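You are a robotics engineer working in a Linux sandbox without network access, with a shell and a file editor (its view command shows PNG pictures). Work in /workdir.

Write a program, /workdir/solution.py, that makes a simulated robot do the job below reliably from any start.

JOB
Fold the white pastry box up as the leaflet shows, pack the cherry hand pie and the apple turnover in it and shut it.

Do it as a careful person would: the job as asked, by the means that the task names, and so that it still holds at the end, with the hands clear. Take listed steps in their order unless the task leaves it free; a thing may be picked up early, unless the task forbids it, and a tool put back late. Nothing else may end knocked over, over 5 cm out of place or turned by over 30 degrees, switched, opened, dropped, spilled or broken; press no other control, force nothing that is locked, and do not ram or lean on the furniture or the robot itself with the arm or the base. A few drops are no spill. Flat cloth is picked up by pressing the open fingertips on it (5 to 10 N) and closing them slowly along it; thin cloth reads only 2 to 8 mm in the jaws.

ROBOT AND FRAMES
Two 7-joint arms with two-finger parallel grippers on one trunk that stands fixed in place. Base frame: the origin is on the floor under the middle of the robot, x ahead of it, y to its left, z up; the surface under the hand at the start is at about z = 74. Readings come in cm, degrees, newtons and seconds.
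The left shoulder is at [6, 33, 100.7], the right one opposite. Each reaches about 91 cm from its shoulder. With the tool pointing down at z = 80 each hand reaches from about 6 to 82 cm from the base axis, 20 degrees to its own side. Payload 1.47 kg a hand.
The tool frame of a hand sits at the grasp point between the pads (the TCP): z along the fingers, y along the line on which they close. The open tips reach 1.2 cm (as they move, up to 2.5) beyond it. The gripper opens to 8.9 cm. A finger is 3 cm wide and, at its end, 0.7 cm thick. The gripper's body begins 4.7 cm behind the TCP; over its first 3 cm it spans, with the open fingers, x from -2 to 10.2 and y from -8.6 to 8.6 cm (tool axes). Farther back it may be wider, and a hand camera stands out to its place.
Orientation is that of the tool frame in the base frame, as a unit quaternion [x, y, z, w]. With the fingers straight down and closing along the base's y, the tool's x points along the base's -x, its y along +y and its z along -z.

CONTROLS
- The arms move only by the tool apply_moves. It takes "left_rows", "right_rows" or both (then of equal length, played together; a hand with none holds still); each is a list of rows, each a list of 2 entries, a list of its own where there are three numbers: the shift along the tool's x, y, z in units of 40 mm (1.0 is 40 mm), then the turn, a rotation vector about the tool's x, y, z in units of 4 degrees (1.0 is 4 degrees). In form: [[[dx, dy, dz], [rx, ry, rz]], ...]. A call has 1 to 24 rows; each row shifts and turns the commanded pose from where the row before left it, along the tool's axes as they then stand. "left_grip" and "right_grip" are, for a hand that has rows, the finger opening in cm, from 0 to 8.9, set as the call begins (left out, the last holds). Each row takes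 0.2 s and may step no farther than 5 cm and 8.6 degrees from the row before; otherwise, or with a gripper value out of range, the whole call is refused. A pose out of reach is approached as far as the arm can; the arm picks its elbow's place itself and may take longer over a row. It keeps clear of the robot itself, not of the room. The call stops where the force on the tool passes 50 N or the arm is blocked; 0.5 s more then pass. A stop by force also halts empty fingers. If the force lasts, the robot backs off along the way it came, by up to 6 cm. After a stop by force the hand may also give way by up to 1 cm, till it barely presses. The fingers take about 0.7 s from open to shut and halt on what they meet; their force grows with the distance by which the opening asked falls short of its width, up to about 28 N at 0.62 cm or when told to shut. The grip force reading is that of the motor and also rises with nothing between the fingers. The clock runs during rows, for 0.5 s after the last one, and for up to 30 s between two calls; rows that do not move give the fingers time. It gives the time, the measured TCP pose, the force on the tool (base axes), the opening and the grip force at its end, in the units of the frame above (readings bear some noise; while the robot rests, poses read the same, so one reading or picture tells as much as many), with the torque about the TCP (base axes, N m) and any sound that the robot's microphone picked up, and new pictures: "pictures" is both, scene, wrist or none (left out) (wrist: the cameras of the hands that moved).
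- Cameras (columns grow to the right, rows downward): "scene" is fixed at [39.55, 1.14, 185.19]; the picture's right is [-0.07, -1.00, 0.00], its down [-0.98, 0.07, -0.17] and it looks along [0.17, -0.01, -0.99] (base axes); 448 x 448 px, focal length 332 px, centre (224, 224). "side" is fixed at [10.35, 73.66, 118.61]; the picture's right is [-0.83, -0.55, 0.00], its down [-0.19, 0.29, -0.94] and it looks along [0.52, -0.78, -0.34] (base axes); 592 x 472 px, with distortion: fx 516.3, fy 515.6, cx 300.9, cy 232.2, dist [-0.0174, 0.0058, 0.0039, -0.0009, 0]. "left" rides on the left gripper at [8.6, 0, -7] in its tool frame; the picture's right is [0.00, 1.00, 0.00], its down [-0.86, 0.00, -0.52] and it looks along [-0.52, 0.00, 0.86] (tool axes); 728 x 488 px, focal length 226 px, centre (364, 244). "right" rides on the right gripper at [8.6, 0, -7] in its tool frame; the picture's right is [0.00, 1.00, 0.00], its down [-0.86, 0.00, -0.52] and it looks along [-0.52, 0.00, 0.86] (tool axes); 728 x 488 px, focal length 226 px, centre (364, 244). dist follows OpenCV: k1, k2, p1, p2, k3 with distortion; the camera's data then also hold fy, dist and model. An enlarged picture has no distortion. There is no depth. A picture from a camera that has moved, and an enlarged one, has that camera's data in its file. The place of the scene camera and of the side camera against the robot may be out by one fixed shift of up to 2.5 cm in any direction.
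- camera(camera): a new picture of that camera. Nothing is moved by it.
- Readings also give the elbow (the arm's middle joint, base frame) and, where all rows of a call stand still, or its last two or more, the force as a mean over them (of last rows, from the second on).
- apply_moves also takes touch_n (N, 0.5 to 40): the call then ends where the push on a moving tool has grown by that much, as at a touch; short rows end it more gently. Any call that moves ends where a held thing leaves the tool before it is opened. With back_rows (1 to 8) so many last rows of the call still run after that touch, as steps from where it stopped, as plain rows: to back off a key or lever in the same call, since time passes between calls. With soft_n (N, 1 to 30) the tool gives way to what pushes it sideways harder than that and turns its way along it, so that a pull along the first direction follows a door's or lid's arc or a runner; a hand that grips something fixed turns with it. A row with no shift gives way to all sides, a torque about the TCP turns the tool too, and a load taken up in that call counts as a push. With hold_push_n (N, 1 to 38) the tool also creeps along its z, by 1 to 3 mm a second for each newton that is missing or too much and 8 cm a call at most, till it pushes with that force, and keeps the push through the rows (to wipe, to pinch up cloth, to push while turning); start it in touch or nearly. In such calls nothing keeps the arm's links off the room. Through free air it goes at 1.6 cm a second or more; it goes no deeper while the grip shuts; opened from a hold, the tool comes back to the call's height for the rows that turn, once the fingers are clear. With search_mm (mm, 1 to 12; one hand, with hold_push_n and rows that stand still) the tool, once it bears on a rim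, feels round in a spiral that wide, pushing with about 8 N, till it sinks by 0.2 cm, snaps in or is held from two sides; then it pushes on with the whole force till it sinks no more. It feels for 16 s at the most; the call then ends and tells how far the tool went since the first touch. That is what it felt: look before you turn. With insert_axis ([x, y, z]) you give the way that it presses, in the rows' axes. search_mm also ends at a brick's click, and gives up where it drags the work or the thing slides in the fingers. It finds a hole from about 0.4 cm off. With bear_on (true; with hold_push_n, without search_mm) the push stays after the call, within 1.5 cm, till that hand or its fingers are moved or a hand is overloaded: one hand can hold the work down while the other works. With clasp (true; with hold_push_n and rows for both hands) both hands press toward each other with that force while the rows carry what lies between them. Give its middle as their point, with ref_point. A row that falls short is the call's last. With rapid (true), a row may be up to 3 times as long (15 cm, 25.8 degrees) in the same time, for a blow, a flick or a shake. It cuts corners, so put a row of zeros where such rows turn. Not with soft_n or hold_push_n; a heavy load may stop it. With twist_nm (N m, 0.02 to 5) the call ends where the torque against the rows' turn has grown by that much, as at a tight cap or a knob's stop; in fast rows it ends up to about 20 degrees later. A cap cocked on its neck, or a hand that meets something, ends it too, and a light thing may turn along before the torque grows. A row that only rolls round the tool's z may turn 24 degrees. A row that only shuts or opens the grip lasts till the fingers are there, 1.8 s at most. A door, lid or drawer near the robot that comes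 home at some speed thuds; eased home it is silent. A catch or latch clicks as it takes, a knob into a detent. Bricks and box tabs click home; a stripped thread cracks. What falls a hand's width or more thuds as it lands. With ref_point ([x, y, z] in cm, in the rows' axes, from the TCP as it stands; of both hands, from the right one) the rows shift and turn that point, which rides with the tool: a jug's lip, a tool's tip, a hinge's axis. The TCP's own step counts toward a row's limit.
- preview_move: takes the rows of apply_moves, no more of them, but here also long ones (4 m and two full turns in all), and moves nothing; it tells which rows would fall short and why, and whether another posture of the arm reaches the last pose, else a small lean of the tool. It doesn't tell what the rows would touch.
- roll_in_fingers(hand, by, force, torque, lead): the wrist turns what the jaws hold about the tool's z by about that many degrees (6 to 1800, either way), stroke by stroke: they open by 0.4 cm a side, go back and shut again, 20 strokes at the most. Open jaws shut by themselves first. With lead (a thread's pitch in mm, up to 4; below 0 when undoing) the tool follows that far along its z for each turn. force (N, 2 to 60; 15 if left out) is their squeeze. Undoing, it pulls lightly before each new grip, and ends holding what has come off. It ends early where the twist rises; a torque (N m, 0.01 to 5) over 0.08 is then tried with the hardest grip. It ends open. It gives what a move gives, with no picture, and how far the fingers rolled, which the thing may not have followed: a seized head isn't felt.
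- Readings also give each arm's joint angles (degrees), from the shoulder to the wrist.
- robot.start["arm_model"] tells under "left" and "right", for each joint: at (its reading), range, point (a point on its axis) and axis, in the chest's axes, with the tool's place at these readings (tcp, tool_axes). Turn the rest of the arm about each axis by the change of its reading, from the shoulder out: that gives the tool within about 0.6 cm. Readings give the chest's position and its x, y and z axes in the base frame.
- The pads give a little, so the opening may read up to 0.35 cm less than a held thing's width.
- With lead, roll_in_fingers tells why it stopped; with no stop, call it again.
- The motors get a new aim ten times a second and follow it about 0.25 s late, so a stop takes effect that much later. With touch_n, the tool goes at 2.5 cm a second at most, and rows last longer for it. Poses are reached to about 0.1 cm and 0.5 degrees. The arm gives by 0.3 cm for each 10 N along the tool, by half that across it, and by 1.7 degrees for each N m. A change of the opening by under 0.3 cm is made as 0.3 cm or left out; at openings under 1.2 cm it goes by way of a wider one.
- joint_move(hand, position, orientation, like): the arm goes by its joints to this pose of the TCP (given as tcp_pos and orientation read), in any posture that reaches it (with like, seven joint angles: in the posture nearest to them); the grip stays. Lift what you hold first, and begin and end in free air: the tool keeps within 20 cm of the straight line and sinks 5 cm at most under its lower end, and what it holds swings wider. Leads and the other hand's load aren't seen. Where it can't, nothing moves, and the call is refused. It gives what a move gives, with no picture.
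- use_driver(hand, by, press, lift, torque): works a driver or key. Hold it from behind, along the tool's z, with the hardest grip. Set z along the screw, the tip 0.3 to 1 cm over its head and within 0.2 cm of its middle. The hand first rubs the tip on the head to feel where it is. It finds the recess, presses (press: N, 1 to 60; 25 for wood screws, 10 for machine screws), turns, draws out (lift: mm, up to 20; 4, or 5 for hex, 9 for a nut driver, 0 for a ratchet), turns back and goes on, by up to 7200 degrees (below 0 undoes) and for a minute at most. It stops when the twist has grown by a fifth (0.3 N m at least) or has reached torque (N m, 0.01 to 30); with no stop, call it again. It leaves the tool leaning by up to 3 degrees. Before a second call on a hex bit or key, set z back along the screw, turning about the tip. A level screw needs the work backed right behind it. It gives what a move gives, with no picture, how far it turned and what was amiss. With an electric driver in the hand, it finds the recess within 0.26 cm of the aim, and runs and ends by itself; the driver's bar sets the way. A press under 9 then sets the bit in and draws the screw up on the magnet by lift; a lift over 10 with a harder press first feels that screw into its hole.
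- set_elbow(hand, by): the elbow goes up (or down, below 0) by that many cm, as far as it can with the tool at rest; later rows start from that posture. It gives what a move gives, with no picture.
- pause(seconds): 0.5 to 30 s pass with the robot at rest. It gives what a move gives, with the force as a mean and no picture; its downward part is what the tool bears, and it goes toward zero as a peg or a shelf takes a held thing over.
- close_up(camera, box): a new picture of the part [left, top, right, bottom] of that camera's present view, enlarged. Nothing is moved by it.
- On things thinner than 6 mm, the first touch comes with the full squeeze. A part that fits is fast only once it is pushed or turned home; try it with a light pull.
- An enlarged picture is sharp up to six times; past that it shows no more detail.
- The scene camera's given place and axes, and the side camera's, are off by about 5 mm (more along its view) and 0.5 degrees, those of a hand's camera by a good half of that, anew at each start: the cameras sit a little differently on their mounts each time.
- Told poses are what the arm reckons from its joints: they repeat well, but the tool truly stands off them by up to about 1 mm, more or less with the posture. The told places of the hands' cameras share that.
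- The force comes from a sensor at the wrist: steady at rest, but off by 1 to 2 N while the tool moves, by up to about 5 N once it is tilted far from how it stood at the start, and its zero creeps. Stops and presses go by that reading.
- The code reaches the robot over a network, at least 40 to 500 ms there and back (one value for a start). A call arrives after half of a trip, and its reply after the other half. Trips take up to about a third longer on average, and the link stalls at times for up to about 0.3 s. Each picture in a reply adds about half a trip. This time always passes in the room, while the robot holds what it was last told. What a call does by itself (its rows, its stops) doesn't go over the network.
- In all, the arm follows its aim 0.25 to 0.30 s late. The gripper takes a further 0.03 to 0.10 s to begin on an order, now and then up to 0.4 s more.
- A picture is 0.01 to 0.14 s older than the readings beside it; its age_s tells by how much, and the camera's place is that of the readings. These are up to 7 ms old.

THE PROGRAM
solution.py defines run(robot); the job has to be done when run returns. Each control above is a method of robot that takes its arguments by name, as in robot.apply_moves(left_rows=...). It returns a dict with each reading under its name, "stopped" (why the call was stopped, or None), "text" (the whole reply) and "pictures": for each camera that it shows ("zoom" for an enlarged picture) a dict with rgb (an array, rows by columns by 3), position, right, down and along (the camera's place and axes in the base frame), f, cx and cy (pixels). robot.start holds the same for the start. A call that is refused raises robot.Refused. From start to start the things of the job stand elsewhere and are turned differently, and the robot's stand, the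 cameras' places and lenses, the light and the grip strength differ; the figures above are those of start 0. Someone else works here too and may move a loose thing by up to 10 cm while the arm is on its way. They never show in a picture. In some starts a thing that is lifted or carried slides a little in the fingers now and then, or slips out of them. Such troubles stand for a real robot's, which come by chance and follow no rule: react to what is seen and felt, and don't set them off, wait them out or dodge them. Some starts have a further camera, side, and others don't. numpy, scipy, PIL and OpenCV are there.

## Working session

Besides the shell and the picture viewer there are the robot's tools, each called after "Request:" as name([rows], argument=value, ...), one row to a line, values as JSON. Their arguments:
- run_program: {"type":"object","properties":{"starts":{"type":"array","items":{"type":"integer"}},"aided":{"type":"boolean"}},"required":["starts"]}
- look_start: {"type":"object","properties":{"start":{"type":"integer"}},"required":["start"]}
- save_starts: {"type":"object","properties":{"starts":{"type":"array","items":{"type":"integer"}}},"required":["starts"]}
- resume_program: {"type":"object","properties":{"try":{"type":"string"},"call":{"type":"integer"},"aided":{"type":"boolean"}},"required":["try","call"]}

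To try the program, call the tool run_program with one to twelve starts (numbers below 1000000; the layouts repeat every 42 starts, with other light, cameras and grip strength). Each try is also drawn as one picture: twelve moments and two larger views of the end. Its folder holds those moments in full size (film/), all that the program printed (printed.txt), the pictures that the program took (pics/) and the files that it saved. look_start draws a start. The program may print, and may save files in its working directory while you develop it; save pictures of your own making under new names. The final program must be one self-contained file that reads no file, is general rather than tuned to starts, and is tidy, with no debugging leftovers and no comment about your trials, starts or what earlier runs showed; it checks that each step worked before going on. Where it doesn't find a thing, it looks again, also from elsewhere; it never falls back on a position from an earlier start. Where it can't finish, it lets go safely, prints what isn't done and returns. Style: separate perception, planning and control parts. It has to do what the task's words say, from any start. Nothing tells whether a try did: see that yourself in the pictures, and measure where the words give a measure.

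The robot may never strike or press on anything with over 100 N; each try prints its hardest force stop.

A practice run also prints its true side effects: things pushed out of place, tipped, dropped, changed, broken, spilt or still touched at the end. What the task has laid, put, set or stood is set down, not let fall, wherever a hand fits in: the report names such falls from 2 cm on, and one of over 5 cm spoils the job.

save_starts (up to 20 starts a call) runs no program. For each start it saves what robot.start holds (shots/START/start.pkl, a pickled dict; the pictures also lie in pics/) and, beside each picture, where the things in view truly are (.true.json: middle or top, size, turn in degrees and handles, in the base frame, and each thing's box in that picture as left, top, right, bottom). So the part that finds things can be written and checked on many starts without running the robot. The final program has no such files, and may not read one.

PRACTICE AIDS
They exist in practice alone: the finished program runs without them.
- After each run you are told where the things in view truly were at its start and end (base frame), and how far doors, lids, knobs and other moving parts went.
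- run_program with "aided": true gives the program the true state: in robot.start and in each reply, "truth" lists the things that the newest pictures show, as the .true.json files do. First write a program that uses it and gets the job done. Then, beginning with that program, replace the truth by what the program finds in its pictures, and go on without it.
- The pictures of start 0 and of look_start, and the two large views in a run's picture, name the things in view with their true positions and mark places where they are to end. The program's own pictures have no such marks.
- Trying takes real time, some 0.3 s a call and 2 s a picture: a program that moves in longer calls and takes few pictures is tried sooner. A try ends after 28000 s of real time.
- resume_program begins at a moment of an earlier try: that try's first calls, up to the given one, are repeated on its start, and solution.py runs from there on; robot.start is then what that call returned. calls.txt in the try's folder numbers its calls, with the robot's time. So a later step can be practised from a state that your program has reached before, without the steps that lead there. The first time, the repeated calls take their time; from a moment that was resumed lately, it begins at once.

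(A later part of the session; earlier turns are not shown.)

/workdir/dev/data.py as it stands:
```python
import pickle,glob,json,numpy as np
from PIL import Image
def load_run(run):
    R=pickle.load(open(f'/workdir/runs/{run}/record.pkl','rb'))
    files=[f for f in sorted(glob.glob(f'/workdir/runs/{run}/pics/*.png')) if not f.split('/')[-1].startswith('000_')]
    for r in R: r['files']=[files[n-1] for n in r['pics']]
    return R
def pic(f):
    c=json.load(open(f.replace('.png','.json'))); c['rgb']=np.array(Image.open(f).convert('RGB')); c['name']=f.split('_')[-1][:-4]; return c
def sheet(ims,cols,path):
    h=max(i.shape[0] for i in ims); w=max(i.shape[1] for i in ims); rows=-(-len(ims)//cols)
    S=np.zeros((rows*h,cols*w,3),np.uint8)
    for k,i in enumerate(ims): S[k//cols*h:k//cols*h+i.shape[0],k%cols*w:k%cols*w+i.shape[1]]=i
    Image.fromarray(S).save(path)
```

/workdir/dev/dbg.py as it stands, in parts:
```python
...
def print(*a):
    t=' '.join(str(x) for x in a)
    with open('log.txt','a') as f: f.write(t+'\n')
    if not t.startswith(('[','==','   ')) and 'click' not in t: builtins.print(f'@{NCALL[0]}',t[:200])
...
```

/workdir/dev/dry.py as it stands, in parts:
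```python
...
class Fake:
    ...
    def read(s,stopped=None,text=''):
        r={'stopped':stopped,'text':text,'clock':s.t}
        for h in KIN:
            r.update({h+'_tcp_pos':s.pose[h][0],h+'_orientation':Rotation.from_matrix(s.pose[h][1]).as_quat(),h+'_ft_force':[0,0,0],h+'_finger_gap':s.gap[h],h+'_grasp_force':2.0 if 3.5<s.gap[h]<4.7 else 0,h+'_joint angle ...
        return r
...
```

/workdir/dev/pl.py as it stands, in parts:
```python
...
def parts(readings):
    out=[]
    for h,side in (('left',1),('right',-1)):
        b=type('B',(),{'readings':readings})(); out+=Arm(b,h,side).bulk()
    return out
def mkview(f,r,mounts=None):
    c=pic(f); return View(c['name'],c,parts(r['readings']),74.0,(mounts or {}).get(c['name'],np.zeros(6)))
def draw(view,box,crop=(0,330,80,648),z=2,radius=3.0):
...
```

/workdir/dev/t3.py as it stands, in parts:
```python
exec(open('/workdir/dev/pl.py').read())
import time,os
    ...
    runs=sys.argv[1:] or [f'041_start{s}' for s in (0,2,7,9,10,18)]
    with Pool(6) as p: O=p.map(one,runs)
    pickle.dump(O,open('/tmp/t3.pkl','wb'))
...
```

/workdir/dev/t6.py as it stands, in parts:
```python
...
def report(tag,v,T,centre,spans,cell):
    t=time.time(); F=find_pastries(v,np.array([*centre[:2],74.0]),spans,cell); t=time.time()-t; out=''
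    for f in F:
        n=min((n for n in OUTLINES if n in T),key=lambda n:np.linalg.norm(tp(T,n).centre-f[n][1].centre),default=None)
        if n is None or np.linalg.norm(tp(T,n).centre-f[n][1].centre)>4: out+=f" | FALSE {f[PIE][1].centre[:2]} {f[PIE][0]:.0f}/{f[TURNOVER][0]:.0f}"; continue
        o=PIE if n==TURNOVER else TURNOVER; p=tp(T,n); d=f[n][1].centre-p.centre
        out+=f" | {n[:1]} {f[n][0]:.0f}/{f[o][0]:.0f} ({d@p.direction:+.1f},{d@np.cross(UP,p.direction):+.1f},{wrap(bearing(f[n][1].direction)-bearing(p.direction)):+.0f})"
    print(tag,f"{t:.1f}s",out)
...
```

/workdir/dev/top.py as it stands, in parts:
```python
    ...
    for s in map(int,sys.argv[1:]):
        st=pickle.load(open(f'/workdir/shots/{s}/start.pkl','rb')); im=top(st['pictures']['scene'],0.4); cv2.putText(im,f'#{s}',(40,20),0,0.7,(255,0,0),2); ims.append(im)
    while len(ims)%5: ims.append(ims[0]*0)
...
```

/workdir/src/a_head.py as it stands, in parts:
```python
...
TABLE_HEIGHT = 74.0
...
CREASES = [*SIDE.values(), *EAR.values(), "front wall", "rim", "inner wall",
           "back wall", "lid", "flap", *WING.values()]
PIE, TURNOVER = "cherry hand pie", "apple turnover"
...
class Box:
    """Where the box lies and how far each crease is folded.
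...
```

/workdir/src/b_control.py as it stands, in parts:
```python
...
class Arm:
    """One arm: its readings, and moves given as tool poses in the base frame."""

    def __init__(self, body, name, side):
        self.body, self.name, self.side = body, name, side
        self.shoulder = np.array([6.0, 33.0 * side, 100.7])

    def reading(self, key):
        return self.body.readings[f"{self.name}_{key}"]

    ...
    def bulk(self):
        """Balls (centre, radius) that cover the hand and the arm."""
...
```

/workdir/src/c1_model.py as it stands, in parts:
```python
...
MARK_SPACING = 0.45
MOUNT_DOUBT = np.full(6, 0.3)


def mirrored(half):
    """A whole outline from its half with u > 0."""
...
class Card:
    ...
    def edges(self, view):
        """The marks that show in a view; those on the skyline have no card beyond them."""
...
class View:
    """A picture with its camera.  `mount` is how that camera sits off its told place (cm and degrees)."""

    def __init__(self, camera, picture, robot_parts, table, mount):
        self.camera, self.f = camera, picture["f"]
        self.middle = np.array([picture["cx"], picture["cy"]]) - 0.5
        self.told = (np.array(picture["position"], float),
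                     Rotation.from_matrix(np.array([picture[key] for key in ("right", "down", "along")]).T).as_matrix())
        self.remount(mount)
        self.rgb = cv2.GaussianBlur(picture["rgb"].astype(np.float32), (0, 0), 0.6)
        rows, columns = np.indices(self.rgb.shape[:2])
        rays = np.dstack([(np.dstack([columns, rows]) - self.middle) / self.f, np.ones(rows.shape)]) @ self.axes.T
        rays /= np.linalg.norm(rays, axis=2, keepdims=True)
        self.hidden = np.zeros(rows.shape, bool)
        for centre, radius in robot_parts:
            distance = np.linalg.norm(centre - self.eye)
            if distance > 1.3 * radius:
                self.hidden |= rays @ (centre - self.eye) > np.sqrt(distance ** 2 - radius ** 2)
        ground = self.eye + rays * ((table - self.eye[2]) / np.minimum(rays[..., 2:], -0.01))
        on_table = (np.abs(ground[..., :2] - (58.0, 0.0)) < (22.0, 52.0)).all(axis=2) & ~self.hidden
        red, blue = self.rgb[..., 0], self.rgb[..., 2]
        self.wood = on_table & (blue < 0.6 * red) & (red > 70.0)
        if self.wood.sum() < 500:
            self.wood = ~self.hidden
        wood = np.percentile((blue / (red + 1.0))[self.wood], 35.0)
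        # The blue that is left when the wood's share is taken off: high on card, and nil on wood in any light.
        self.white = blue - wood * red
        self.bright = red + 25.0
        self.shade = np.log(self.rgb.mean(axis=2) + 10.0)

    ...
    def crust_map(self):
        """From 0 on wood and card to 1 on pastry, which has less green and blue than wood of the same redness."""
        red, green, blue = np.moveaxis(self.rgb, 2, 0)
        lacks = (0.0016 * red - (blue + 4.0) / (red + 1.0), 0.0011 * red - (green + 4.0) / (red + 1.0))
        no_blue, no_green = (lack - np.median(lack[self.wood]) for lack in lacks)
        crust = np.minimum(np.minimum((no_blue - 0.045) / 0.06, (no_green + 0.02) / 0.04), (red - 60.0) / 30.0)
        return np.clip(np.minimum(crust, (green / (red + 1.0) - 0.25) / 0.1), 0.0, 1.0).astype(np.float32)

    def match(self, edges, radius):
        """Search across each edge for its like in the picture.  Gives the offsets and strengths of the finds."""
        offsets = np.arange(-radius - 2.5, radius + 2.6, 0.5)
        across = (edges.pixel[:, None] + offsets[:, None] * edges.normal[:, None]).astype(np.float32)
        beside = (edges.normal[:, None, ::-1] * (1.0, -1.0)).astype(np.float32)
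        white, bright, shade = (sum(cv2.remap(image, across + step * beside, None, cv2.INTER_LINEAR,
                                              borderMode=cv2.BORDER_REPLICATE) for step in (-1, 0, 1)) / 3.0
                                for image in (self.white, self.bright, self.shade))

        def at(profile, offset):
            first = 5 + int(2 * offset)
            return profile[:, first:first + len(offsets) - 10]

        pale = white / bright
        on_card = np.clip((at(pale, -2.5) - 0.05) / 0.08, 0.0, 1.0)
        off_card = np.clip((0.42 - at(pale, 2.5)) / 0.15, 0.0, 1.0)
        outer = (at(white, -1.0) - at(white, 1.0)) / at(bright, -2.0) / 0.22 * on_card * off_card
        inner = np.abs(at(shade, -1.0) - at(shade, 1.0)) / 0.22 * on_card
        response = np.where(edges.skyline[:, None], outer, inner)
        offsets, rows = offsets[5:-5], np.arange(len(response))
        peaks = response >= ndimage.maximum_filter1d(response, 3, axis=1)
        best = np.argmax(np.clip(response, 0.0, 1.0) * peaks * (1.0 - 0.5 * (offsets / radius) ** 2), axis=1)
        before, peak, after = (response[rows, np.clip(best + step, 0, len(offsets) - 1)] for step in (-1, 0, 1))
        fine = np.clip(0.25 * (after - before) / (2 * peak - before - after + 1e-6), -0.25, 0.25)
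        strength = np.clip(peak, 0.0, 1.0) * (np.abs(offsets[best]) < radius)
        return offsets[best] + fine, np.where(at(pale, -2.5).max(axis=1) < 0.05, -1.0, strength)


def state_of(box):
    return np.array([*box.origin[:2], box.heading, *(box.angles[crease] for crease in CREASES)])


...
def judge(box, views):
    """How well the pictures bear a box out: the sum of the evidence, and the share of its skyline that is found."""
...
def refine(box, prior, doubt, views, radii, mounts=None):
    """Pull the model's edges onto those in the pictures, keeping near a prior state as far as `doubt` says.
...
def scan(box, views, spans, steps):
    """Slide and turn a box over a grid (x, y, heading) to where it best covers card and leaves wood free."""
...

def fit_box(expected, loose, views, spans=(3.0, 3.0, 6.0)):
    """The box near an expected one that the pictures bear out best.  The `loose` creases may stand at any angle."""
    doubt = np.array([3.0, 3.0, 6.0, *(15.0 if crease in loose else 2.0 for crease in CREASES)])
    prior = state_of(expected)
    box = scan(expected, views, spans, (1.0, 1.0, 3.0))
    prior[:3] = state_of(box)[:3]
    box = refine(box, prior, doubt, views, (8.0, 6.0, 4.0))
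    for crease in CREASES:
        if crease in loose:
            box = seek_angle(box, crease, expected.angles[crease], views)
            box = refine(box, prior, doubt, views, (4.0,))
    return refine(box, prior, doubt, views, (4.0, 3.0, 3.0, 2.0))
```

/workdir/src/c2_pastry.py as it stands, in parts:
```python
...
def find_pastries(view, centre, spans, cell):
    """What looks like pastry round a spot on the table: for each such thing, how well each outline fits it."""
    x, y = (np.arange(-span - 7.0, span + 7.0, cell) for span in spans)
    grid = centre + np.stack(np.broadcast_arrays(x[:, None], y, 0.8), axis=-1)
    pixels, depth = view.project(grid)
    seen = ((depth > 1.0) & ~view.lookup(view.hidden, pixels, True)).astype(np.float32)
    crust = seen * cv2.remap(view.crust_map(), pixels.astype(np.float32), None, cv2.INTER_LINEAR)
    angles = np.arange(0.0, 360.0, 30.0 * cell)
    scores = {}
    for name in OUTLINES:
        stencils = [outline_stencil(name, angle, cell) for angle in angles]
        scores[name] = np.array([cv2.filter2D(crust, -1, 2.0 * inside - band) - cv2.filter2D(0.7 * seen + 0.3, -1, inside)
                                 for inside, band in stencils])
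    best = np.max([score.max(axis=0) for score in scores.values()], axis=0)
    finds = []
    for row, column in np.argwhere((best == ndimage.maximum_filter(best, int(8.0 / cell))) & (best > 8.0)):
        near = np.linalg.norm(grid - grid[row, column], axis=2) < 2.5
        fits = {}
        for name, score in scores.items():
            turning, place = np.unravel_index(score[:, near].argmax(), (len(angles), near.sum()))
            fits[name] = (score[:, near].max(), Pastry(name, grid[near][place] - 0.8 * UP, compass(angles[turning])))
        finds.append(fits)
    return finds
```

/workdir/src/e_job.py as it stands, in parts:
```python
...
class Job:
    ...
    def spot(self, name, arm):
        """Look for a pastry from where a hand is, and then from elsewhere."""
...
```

View /workdir/pics/crust.png

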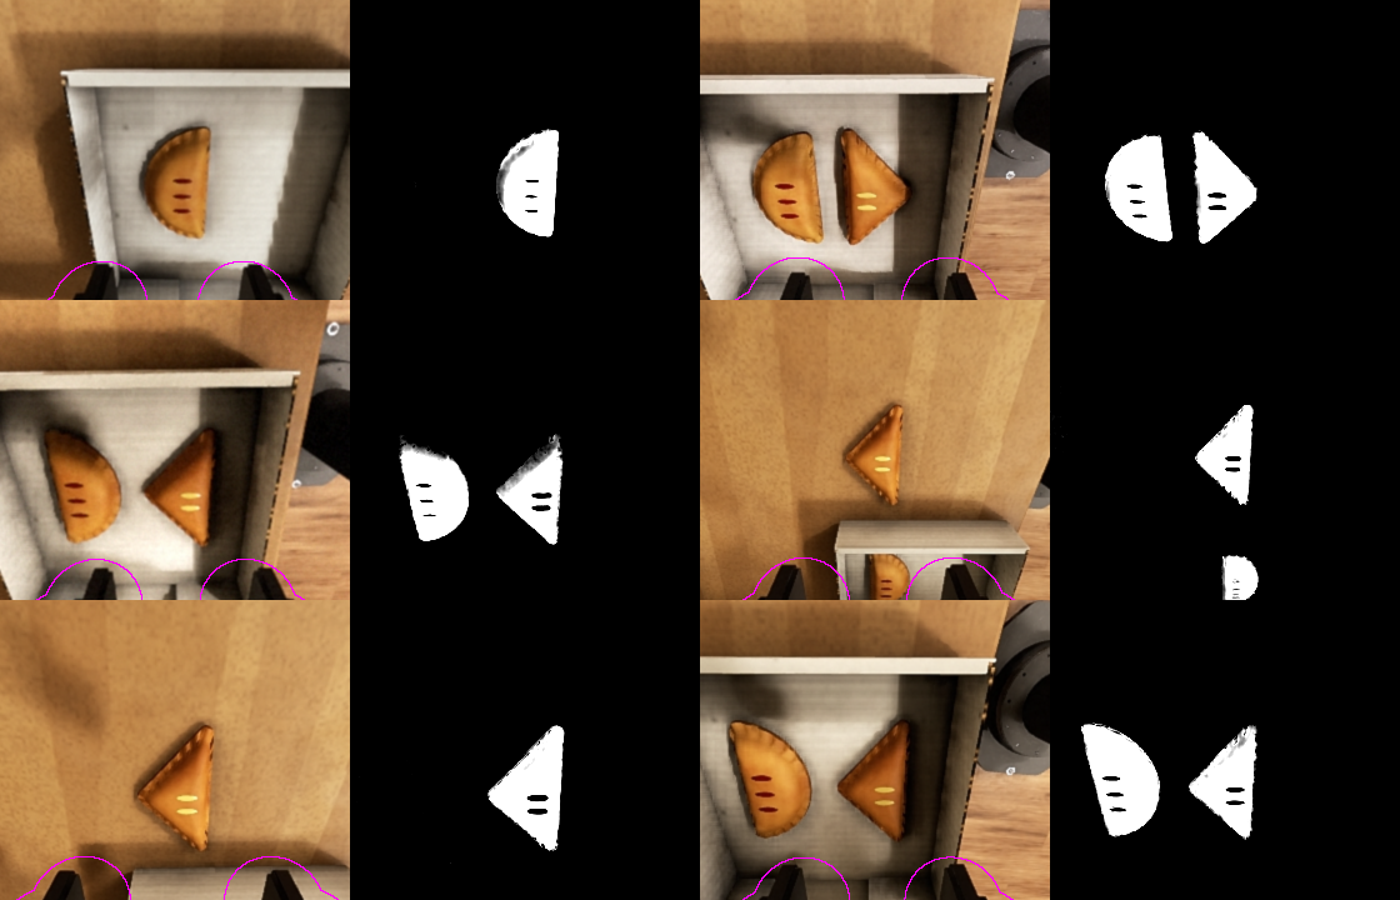

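```bash
cd /workdir && python3 - <<'E'
s=open('src/c1_model.py').read()
s=s.replace("(red - 60.0) / 30.0)","(red - 40.0) / 25.0)").replace("(green / (red + 1.0) - 0.25) / 0.1)","(green / (red + 1.0) - 0.22) / 0.1)")
open('src/c1_model.py','w').write(s)
s=open('src/c2_pastry.py').read()
s=s.replace("""    angles = np.arange(0.0, 360.0, 30.0 * cell)
""","""    crust = ndimage.grey_closing(crust, 1 + 2 * round(0.4 / cell))
    angles = np.arange(0.0, 360.0, 30.0 * cell)
""")
open('src/c2_pastry.py','w').write(s)
E
python3 dev/t6.py; cat > dev/t8.py <<'E'
__name__='x'; exec(open('/workdir/dev/t6.py').read())
for s in range(20):
    st=pickle.load(open(f'shots/{s}/start.pkl','rb')); T={}
    for c in ('left','right','scene'):
        for t in json.load(open(f'shots/{s}/pics/000_{c}.true.json'))['things']: T[t['name']]=t
    for c in ('left','right','scene'):
        report(f"{s} {c}",mkview(f'shots/{s}/pics/000_{c}.png',{'readings':st}),T,(62,0),(40,62),0.35)
E
python3 dev/t8.py
```

```text
0 survey _left 0.7s  | a 21/20 (+0.5,+0.4,-2) | c 34/24 (+0.5,-0.1,-1)
0 survey right 0.7s  | a 26/20 (+0.2,+0.3,-2) | c 31/20 (+0.5,-0.1,-1)
0 survey scene 0.7s  | c 30/21 (+1.2,+0.6,-1)
0 305 c 0.6s  | c 34/23 (+0.1,+0.0,+0)
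0 320 c 0.6s  | c 26/23 (-0.1,-0.1,+5)
0 323 a 0.6s  | a 27/21 (+0.1,+0.4,-0)
0 335 a 0.6s  | a 23/16 (-0.1,+0.3,+2) | c 28/23 (-0.2,-0.2,+0)
2 survey _left 0.7s  | c 21/20 (-0.4,-0.0,+0)
2 survey right 0.7s  | a 27/22 (+0.1,+0.3,-3) | c 23/21 (-0.3,-0.3,+0)
2 survey scene 0.7s  | a 26/21 (+0.2,+1.0,-3) | c 33/21 (-0.2,+0.4,+0)
2 304 c 0.6s  | c 33/23 (+0.0,+0.1,-1)
2 311 c 0.6s  | c 33/23 (-0.1,+0.1,+2)
2 324 c 0.6s  | c 28/23 (+0.1,+0.1,+0)
2 327 a 0.6s  | a 25/19 (+0.1,+0.3,+2)
2 340 a 0.6s  | c 29/23 (+0.1,-0.1,+0) | a 20/13 (+0.3,+0.1,+0)
7 survey _left 0.6s  | a 26/23 (-0.5,+0.0,-2) | c 32/23 (-0.2,+0.5,+4)
7 survey right 0.6s  | a 22/17 (-0.2,-0.4,-2) | c 10/12 (-1.6,-0.1,+130)
7 survey scene 0.7s  | a 26/23 (-2.4,+2.0,-2) | c 28/21 (+1.0,-1.9,+4)
7 305 c 0.5s  | c 34/22 (-0.0,+0.1,-2)
7 320 c 0.5s  | c 25/23 (-0.1,+0.1,-3)
7 323 a 0.6s  | a 27/21 (+0.1,-0.1,+0)
7 336 a 0.5s  | a 20/12 (-0.1,-0.1,+1) | c 24/22 (-0.1,+0.3,-3)
9 survey _left 0.6s  | a 26/19 (-0.3,+0.1,+1) | c 29/23 (+0.7,-0.0,-2)
9 survey right 0.6s  | a 26/19 (+0.1,+0.0,+1)
9 survey scene 0.6s  | a 26/23 (-1.7,+0.5,+1) | c 32/23 (-0.0,+0.0,-2)
9 24 a 0.6s  | a 27/20 (-0.3,+0.1,-2)
9 37 a 0.5s  | a 27/22 (-0.3,+0.1,+0)
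9 322 c 0.6s  | c 32/23 (+0.0,-0.1,-1)
9 329 c 0.5s  | c 30/23 (-0.4,-0.2,+3)
9 342 c 0.6s  | c 30/22 (+0.1,+0.1,-0)
9 345 c 0.6s  | c 30/22 (+0.1,-0.0,-0)
9 357 c 0.6s  | c 24/22 (-0.1,+0.1,+2)
9 360 a 0.5s  | a 28/21 (-0.1,+0.1,+0)
9 372 a 0.5s  | c 21/18 (+0.5,+0.4,+2) | a 26/19 (-0.1,+0.1,+1)
9 375 a 0.6s  | c 15/13 (+2.6,-0.5,+175) | a 27/19 (-0.1,+0.1,+1)
9 387 a 0.5s  | a 20/13 (-0.2,+0.3,+0) | c 29/23 (-0.2,-0.1,+2)
10 survey _left 0.6s  | c 28/23 (-0.4,-0.2,+6) | a 27/27 (-0.6,-0.3,+2)
10 survey right 0.6s  | c 32/22 (-0.6,-0.5,+6) | a 27/21 (-0.3,-0.2,+2)
10 survey scene 0.6s  | c 27/23 (-0.6,+0.8,+6) | a 25/19 (-1.2,+0.7,+2)
10 23 c 0.6s  | c 31/23 (-0.1,-0.3,+2)
10 37 c 0.6s  | c 31/22 (-0.3,-0.1,+2)
18 survey _left 0.6s  | a 26/28 (-0.4,-0.4,+4) | c 32/24 (+0.1,-0.4,-1)
18 survey right 0.6s  | a 24/20 (-0.6,-0.1,+4) | c 33/21 (+0.1,-0.4,-1)
18 survey scene 0.6s 
0 left 0.7s  | a 25/30 (+0.8,+0.6,+8)
0 right 0.7s  | a 27/26 (+0.5,+0.4,-2) | c 32/22 (-0.0,-0.2,-1)
0 scene 0.7s  | a 23/20 (+0.5,-0.4,-2) | c 32/23 (+1.2,+0.6,-1)
1 left 0.6s  | c 29/17 (+0.3,-0.7,-5)
1 right 0.7s  | c 27/17 (+0.1,+1.0,+26) | a 22/30 (+0.1,-0.7,-2)
1 scene 0.6s  | c 32/23 (+0.5,+0.7,+6) | a 27/23 (+0.2,-0.2,-2)
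2 left 0.6s 
2 right 0.6s  | c 25/16 (+1.6,+3.2,-74)
2 scene 0.6s  | a 26/21 (+0.2,+1.0,-3) | c 33/22 (-0.2,+0.4,+0)
3 left 0.6s  | c 23/20 (-0.9,+0.2,+6)
3 right 0.7s  | c 26/18 (+0.1,-0.3,+6) | a 25/26 (-0.0,+0.6,-2)
3 scene 0.6s  | c 31/22 (-0.4,+1.2,+6) | a 25/20 (+1.5,-0.7,-2)
4 left 0.6s  | c 11/10 (+0.7,+0.2,-3) | a 17/26 (-0.5,-0.5,-0)
4 right 0.6s  | a 24/26 (-1.0,+0.1,-0)
4 scene 0.6s  | c 33/20 (-0.4,+0.7,-3) | a 27/25 (+0.8,+0.1,-0)
5 left 0.6s  | a 19/28 (-0.1,-0.4,-2)
5 right 0.6s 
5 scene 0.6s  | c 32/21 (-0.6,-0.6,-6) | a 26/20 (-0.2,+0.4,-2)
6 left 0.6s  | c 30/19 (-0.3,+0.7,-1) | a 20/29 (+0.1,-1.6,+132)
6 right 0.6s  | a 24/20 (-0.8,+0.1,+3)
6 scene 0.6s 
7 left 0.6s  | a 24/29 (+0.6,+0.1,-2)
7 right 0.6s  | c 28/17 (+0.6,+0.8,-27)
7 scene 0.6s  | a 24/20 (-2.8,+2.1,+8) | c 33/23 (+1.4,-1.9,-6)
8 left 0.6s  | c 32/24 (+0.1,-0.1,+1) | a 20/21 (+2.3,-1.5,-92)
8 right 0.6s  | a 25/24 (-0.6,-0.2,+6)
8 scene 0.6s  | c 21/21 (+0.3,-0.5,+1) | a 25/19 (-0.2,+0.4,-4)
9 left 0.6s  | c 18/20 (-1.1,-1.0,+124)
9 right 0.6s  | a 27/22 (+0.0,-0.3,+1) | c 25/18 (+1.1,+0.5,+8)
9 scene 0.6s  | c 33/23 (-0.0,+0.0,-2)
10 left 0.6s  | c 32/23 (-0.5,+0.3,+6) | a 25/27 (-0.8,+0.4,+2)
10 right 0.6s  | a 22/28 (-0.4,+0.2,+2)
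10 scene 0.6s  | a 24/19 (-1.2,+0.7,+2)
11 left 0.6s 
11 right 0.6s  | a 26/23 (-0.4,-0.1,+5) | c 22/18 (+1.2,+0.4,-123)
11 scene 0.6s 
12 left 0.6s  | c 31/24 (-0.2,+0.8,+1)
12 right 0.6s 
12 scene 0.6s  | c 31/21 (-0.4,+0.1,+1) | a 26/20 (-0.1,+0.0,-2)
13 left 0.6s  | a 25/25 (+0.6,-0.3,-3)
13 right 0.6s  | a 26/22 (+0.5,+0.5,-3) | c 32/21 (+0.5,+0.1,-8)
13 scene 0.6s 
14 left 0.6s  | a 25/31 (-0.5,-0.0,+2)
14 right 0.6s  | a 17/15 (-0.5,-0.0,+2)
14 scene 0.6s  | c 35/23 (-0.6,-1.5,-4) | a 27/23 (-0.6,+1.7,+2)
15 left 0.6s  | c 28/17 (+0.3,-1.2,+4)
15 right 0.6s  | c 33/21 (-0.4,-0.4,+4) | a 26/25 (-0.0,+0.3,-6)
15 scene 0.6s  | c 33/23 (-2.2,-1.1,+4) | a 26/23 (+1.0,-3.0,+5)
16 left 0.6s  | c 32/25 (-0.2,+0.0,+1)
16 right 0.6s  | c 28/18 (-0.2,-0.5,+1)
16 scene 0.6s  | c 31/24 (+0.3,-1.4,+1) | a 26/26 (-1.1,-0.5,+4)
17 left 0.6s  | c 34/22 (-0.3,-0.1,+4) | a 23/29 (+0.9,+0.1,+2)
17 right 0.6s  | a 23/21 (-0.8,-0.2,+2)
17 scene 0.6s  | c 33/22 (-1.8,+0.8,+4) | a 25/20 (+0.9,+0.1,+2)
18 left 0.6s 
18 right 0.6s  | a 27/24 (-0.4,-0.4,+4) | c 29/19 (+0.9,-1.1,-1)
18 scene 0.6s 
19 left 0.6s  | c 33/23 (+0.2,-0.3,+4) | a 21/28 (-0.8,+0.1,+2)
19 right 0.6s 
19 scene 0.6s  | c 29/21 (-1.7,+1.9,+4) | a 25/20 (+1.5,+1.2,+2)
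```

```bash
cd /workdir && cat >> src/c2_pastry.py <<'E'
def name_pastries(finds, known):
    """Give each name to the find that it suits best, minding where the pastries were last seen."""
    def worth(name, fits):
        if fits is None:
            return 12.0
        score, pastry = fits[name]
        return score - (min(0.5 * np.linalg.norm(pastry.centre - known[name].centre), 7.0) if name in known else 0.0)

    pairs = [{PIE: pie, TURNOVER: turnover} for pie in (*finds, None) for turnover in (*finds, None)
             if not (pie and turnover) or np.linalg.norm(pie[PIE][1].centre - turnover[TURNOVER][1].centre) > 4.8]
    best = max(pairs, key=lambda pair: sum(worth(name, fits) for name, fits in pair.items()))
    return {name: fits[name][1] for name, fits in best.items() if fits}


class Eyes:
    """Takes pictures and finds the box and the pastries in them."""

    def __init__(self, body):
        self.body = body
        self.mounts = {arm.name: np.zeros(6) for arm in body.arms}

    def view(self, camera):
        picture = self.body.picture(camera)
        robot_parts = [ball for arm in self.body.arms for ball in arm.bulk()]
        return View(camera, picture, robot_parts, self.mounts.get(camera, np.zeros(6)))

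    def overview(self):
        return [self.view(camera) for camera in (*self.mounts, "scene")]

    def calibrate(self, blank, views):
        """Learn how the hands' cameras sit from views of the flat blank.  Gives the blank if all views agree."""
        mounts = {camera: np.zeros(6) for camera in self.mounts}
        blank = fit_box(blank, (), views[-2:], WIDE)
        doubt = np.array([2.0, 2.0, 4.0, *[0.01] * len(CREASES)])
        blank = Box(blank.origin, blank.heading)
        blank = refine(blank, state_of(blank), doubt, views, (12.0, 9.0, 6.0, 4.0, 3.0, 3.0, 2.0, 2.0), mounts)
        if min(judge(blank, [view])[1] for view in views) < 0.65:
            return None
        self.mounts = mounts
        return blank

    @staticmethod
    def measure(expected, loose, free, views):
        """The box near where it is expected, or None.  If the `loose` creases do not explain it, all `free` ones may."""
        box = fit_box(expected, loose, views)
        if judge(box, views)[1] > 0.78:
            return box
        box = max((box, fit_box(expected, free, views, WIDE)), key=lambda fit: judge(fit, views)[0])
        return box if judge(box, views)[1] > 0.72 else None

    @staticmethod
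    def search(shape, loose, views):
        """A box that is folded about like another, anywhere on the table, or None."""
        middle = Box((*WORK_MIDDLE, shape.origin[2]), shape.heading, shape.angles)
        box = scan(middle, views, (20.0, 46.0, 180.0), (2.0, 2.0, 6.0))
        close = [view for view in views if view.camera != "scene"]
        box = fit_box(Box(box.origin, box.heading, shape.angles), loose, close)
        return box if judge(box, close)[1] > 0.55 else None

    @staticmethod
    def pastries(views, known, table, around=None):
        """The pastries that show on the whole table or, more finely, round a spot."""
        centre, spans, cell = ((62.0, 0.0), (40.0, 62.0), 0.35) if around is None else (around[:2], (13.0, 13.0), 0.18)
        finds = [(np.linalg.norm(fits[PIE][1].centre - view.eye), fits) for view in views
                 for fits in find_pastries(view, np.array([*centre, table]), spans, cell)]
        return name_pastries([{name: (score - 0.15 * max(distance - 50.0, 0.0), pastry)
                               for name, (score, pastry) in fits.items()} for distance, fits in finds], known)


E
python3 - <<'E'
s=open('/workdir/src/c1_model.py').read()
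s=s.replace("def __init__(self, camera, picture, robot_parts, table, mount):","def __init__(self, camera, picture, robot_parts, mount):")
s=s.replace("((table - self.eye[2]) /","((TABLE_HEIGHT - self.eye[2]) /")
s=s.replace("(np.abs(ground[..., :2] - (58.0, 0.0)) < (22.0, 52.0))","(np.abs(ground[..., :2] - WORK_MIDDLE) < (22.0, 52.0))")
s=s.replace("MOUNT_DOUBT = np.full(6, 0.3)\n","MOUNT_DOUBT = np.full(6, 0.3)\nWORK_MIDDLE = (54.0, 0.0)\nNARROW, WIDE = (3.0, 3.0, 6.0), (13.0, 13.0, 30.0)\n")
s=s.replace("def fit_box(expected, loose, views, spans=(3.0, 3.0, 6.0)):","def fit_box(expected, loose, views, spans=NARROW):")
s=s.replace("""        if crease in loose:
            box = seek_angle""","""        if crease in loose and crease != "rim":
            box = seek_angle""")
s=s.replace("response = np.where(edges.skyline[:, None], outer, inner)","response = np.where(edges.skyline[:, None], np.maximum(outer, 0.5 * np.minimum(inner, 1.0) * off_card), inner)")
open('/workdir/src/c1_model.py','w').write(s)
s=open('/workdir/dev/pl.py').read()
s=s.replace("parts(r['readings']),74.0,","parts(r['readings']),")
open('/workdir/dev/pl.py','w').write(s)
E
sed -i 's/with Pool(6)/with Pool(2)/' dev/t3.py
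python3 - <<'E'
import json
for s in range(20):
    T={}
    for c in ('left','right','scene'):
        for t in json.load(open(f'/workdir/shots/{s}/pics/000_{c}.true.json'))['things']: T[t['name']]=t
    b=T['white pastry box']; print(s,b['centre'][:2],(b['yaw']+90+180)%360-180,end=' | ')
E
time python3 dev/t3.py
```

```text
0 [57.7, -13.8] 148.0 | 1 [65.2, -17.5] 114.0 | 2 [54.3, -4.6] -90.0 | 3 [64.0, -7.8] 103.0 | 4 [57.3, 5.6] 91.0 | 5 [57.6, -0.3] 97.0 | 6 [56.5, 2.7] 112.0 | 7 [51.2, 2.9] 96.0 | 8 [51.9, -3.9] 93.0 | 9 [62.1, 12.3] 96.0 | 10 [50.2, 2.2] 124.0 | 11 [60.0, -0.3] 96.0 | 12 [50.0, -9.5] 70.0 | 13 [52.3, 6.0] 125.0 | 14 [62.9, -2.7] 118.0 | 15 [59.4, -9.1] 94.0 | 16 [60.6, -1.8] -60.0 | 17 [56.4, -11.5] 121.0 | 18 [40.2, 2.7] -105.0 | 19 [52.8, 3.1] -67.0 | 041_start0 mean [-0.07  0.09  0.09] std [0.07 0.04 0.24] max [0.2  0.16 0.64] q min 0.61 t max 2.2
    169 r [-0.15  0.14 -0.03] q 0.61 NS=82/89 FS=78/89 NFE=80/86 FFE=79/86
    194 lr [-0.07  0.07 -0.06] q 0.98 NFE*=95/90 FFE*=95/90 IW*=81/92
    200 l [-0.02  0.03  0.04] q 0.97 NFE=95/90 FFE=95/90 IW=81/92
    206 l [0.02 0.14 0.09] q 0.97 NFE=95/90 FFE=95/90 IW=80/92
    212 l [-0.09  0.03 -0.03] q 0.96 NFE=95/90 FFE=95/90 IW=80/92
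    215 lr [-0.1   0.06 -0.25] q 0.95 NFE=96/90 FFE=95/90 IW=81/92
    225 lr [-0.07  0.07  0.12] q 0.95 NFE=96/90 FFE=95/90 IW=81/93
    231 l [0.05 0.14 0.19] q 0.93 NFE=96/90 FFE=95/90 IW=81/93
    239 l [-0.02  0.09  0.17] q 0.98 NFE=96/90 FFE=95/90 IW=81/93
    248 l [0.03 0.11 0.12] q 0.98 NFE=96/90 FFE=95/90 IW=81/93
    257 l [0.05 0.08 0.19] q 0.97 NFE=96/90 FFE=95/90 IW=81/93
    277 lr [-0.08  0.13 -0.02] q 0.93 NFE=95/90 FFE=95/90 IW=81/93 FWG*=91/96
    287 lr [-0.06  0.05 -0.04] q 0.93 NFE=95/90 FFE=95/90 IW=82/95
    302 lr [-0.05  0.13  0.43] q 0.91 NFE=95/90 FFE=95/90 IW=82/95 LID*=40/35 FL=62/58
    338 lr [-0.08  0.1   0.51] q 0.93 NFE=95/90 FFE=95/90 IW=85/95 LID=40/35 FL=62/58
    359 lr [-0.15  0.13 -0.16] q 0.97 NFE=95/90 FFE=95/90 IW=85/95 FL*=82/86
041_start2 mean [-0.02 -0.18  0.09] std [0.03 0.05 0.19] max [0.08 0.28 0.5 ] q min 0.58 t max 2.1
    169 l [-0.08 -0.15  0.2 ] q 0.58 NS=77/89 FS=79/89 NFE=79/86 FFE=77/86
    193 lr [-0.03 -0.15  0.39] q 0.96 NFE*=79/90 FFE*=96/90
    199 r [-0.06 -0.24  0.31] q 0.95 NFE=79/90 FFE=96/90
    205 r [-0.07 -0.2   0.3 ] q 0.95 NFE=79/90 FFE=96/90
    211 r [ 0.02 -0.2   0.29] q 0.95 NFE=79/90 FFE=96/90
    214 lr [-0.05 -0.18  0.5 ] q 0.95 NFE=79/90 FFE=96/90
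    224 lr [ 0.03 -0.16  0.31] q 0.96 NFE=79/90 FFE=96/90
    230 r [-0.01 -0.26  0.3 ] q 0.96 NFE=79/90 FFE=96/90
    238 r [ 0.02 -0.2   0.25] q 0.95 NFE=79/90 FFE=96/90
    247 r [-0.01 -0.19  0.2 ] q 0.94 NFE=79/90 FFE=96/90
    256 r [-0.04 -0.28  0.09] q 0.94 NFE=79/90 FFE=96/90
    276 lr [-0.03 -0.16  0.1 ] q 0.94 NFE=79/90 FFE=96/90
    286 lr [-0.02 -0.17 -0.11] q 0.91 NFE=79/90 FFE=96/90
    301 lr [-0.07 -0.06  0.15] q 0.94 NFE=79/90 FFE=95/90
    343 lr [-0.07 -0.04  0.13] q 0.93 NFE=79/90 FFE=95/90
    364 lr [ 0.03 -0.23 -0.28] q 0.96 NFE=79/90 FFE=96/90
041_start7 mean [-0.17  0.02  0.03] std [0.04 0.03 0.23] max [0.26 0.08 0.52] q min 0.76 t max 2.1
    83 l [-0.21  0.01  0.16] q 0.97 NFE*=-28/-37
    90 l [-0.2  -0.01  0.16] q 0.91 NFE=-28/-37
    97 l [-0.17 -0.02  0.18] q 0.92 NFE=-28/-37
    104 r [-0.15 -0.01  0.27] q 0.92 NFE=-29/-37
    168 r [-0.22  0.04 -0.03] q 0.76 NS=78/90 NFE=79/87 FFE=78/87
    194 lr [-0.17  0.03 -0.24] q 0.99 NFE*=96/90
    200 l [-0.2   0.01 -0.18] q 0.97 NFE=96/90
    206 l [-0.22  0.06 -0.22] q 0.94 NFE=96/90
    212 l [-0.16  0.02 -0.15] q 0.95 NFE=96/90
    215 lr [-0.16  0.   -0.37] q 0.98 NFE=96/90
    225 lr [-0.1   0.01 -0.04] q 0.98 NFE=96/90
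    231 l [-0.21 -0.    0.01] q 0.96 NFE=96/90
    239 l [-0.19  0.02 -0.01] q 0.99 NFE=96/90
    248 l [-0.26  0.08 -0.11] q 0.98 NFE=96/90
    257 l [-0.12 -0.02 -0.15] q 0.98 NFE=96/90
    277 lr [-0.14  0.05 -0.18] q 0.94 NFE=96/90
    287 lr [-0.23  0.07 -0.32] q 0.94 NFE=96/90
    302 lr [-0.2   0.    0.34] q 0.97 NFE=96/90 FL=64/58
    339 lr [-0.19  0.01  0.35] q 0.96 NFE=96/90 FL=65/58
    360 lr [-0.12  0.04 -0.01] q 0.96 NFE=96/90 FL*=77/87
041_start9 mean [-0.    0.15  0.09] std [0.05 0.05 0.2 ] max [0.15 0.24 0.51] q min 0.58 t max 2.1
    107 l [-0.03  0.16 -0.09] q 0.93 NS=86/82
    175 r [0.01 0.14 0.15] q 0.93 FW*=33/41
    185 r [-0.03 -0.07  0.09] q 0.58 NS=83/89 FS=80/90 NFE=81/86 FFE=79/87 FW=31/39
    211 lr [-0.03  0.2   0.3 ] q 0.99 NFE*=94/90 FFE*=86/90
    217 l [0.03 0.17 0.38] q 0.99 NFE=94/90 FFE=86/90
    223 l [0.04 0.18 0.34] q 0.98 NFE=94/90 FFE=85/90
    229 l [0.03 0.17 0.38] q 0.96 NFE=94/90 FFE=85/90
    232 lr [-0.06  0.19  0.09] q 1.00 NFE=94/90 FFE=86/90
    242 lr [-0.04  0.13 -0.19] q 0.98 NFE=93/90 FFE=86/90
    248 l [ 0.01  0.16 -0.15] q 0.95 NFE=94/90 FFE=86/90
    256 l [-0.    0.17 -0.13] q 0.96 NFE=94/90 FFE=86/90
    265 l [-0.04  0.14 -0.  ] q 0.96 NFE=93/90 FFE=85/90
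    274 l [-0.05  0.24 -0.02] q 0.96 NFE=93/90 FFE=85/90
    294 lr [ 0.    0.22 -0.2 ] q 0.96 NFE=93/90 FFE=86/90
    304 lr [0.03 0.14 0.07] q 0.95 NFE=94/90
    319 lr [-0.06  0.06  0.26] q 0.95 NFE=94/90 NBE=95/91 FL=64/58
    390 lr [-0.03  0.09  0.23] q 0.93 NFE=93/90 FL=66/58
    403 lr [0.14 0.15 0.5 ] q 0.87 FFE=86/90 FL=66/58
    406 lr [0.15 0.17 0.51] q 0.89 NFE=93/90 FL=65/58
    416 lr [0.11 0.11 0.33] q 0.89 NFE=94/90 FL=64/58
    437 lr [-0.07  0.18 -0.08] q 0.97 NFE=93/90 NBE=94/90 FL*=76/86
041_start10 mean [-0.04 -0.04 -0.1 ] std [0.05 0.68 0.39] max [0.17 3.58 1.41] q min 0.49 t max 0.9
    177 lr [-0.04 -0.12 -0.12] q 0.87 IW=-2/38
    183 r [-0.   -0.1   0.03] q 0.73 IW=-2/38
    193 r [-0.17  3.58  1.41] q 0.49 NS=81/90 NFE=81/87 FFE=79/87 IW=-3/38
    223 lr [-0.   -0.16 -0.09] q 0.96 NFE=81/88 FFE=79/88
    229 r [ 0.02 -0.22 -0.03] q 0.96 NFE=81/88 FFE=79/88
    239 r [-0.09 -0.15 -0.17] q 0.98 NFE=81/88 FFE=79/89
    249 lr [-0.   -0.14 -0.04] q 0.97 NFE=81/88 FFE=79/88
    255 r [ 0.01 -0.21  0.13] q 0.96 NFE=81/88 FFE=79/88
    265 r [-0.05 -0.14 -0.11] q 0.93 NFE=81/88 FFE=79/89
    275 lr [-0.06 -0.09 -0.07] q 0.97 NFE=81/88 FFE=79/88
041_start18 mean [-0.07  0.    0.12] std [0.04 0.03 0.26] max [0.14 0.08 0.46] q min 0.73 t max 2.4
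    111 l [-0.05 -0.    0.36] q 0.98 NFE*=83/79
    118 l [-0.05 -0.01  0.33] q 1.00 NFE=83/79
    125 r [-0.01 -0.08  0.46] q 0.94 NFE=83/79
    168 l [-0.09  0.05  0.22] q 0.73 NS=85/89 FS=79/90 NFE=82/86 FFE=80/87
    191 lr [-0.11 -0.04 -0.06] q 0.94 NFE*=79/90
    197 r [-0.04  0.01 -0.08] q 0.93 NFE=79/90
    203 r [-0.02  0.06 -0.11] q 0.94 NFE=79/90
    209 r [-0.12 -0.06 -0.04] q 0.93 NFE=79/90
    212 lr [-0.07 -0.03  0.09] q 0.93 NFE=79/90
    222 lr [-0.    0.02 -0.27] q 0.94 NFE=79/90
    228 r [-0.05  0.01 -0.27] q 0.98 NFE=79/90
real	0m51.794s
user	1m37.005s
sys	0m1.786s
```

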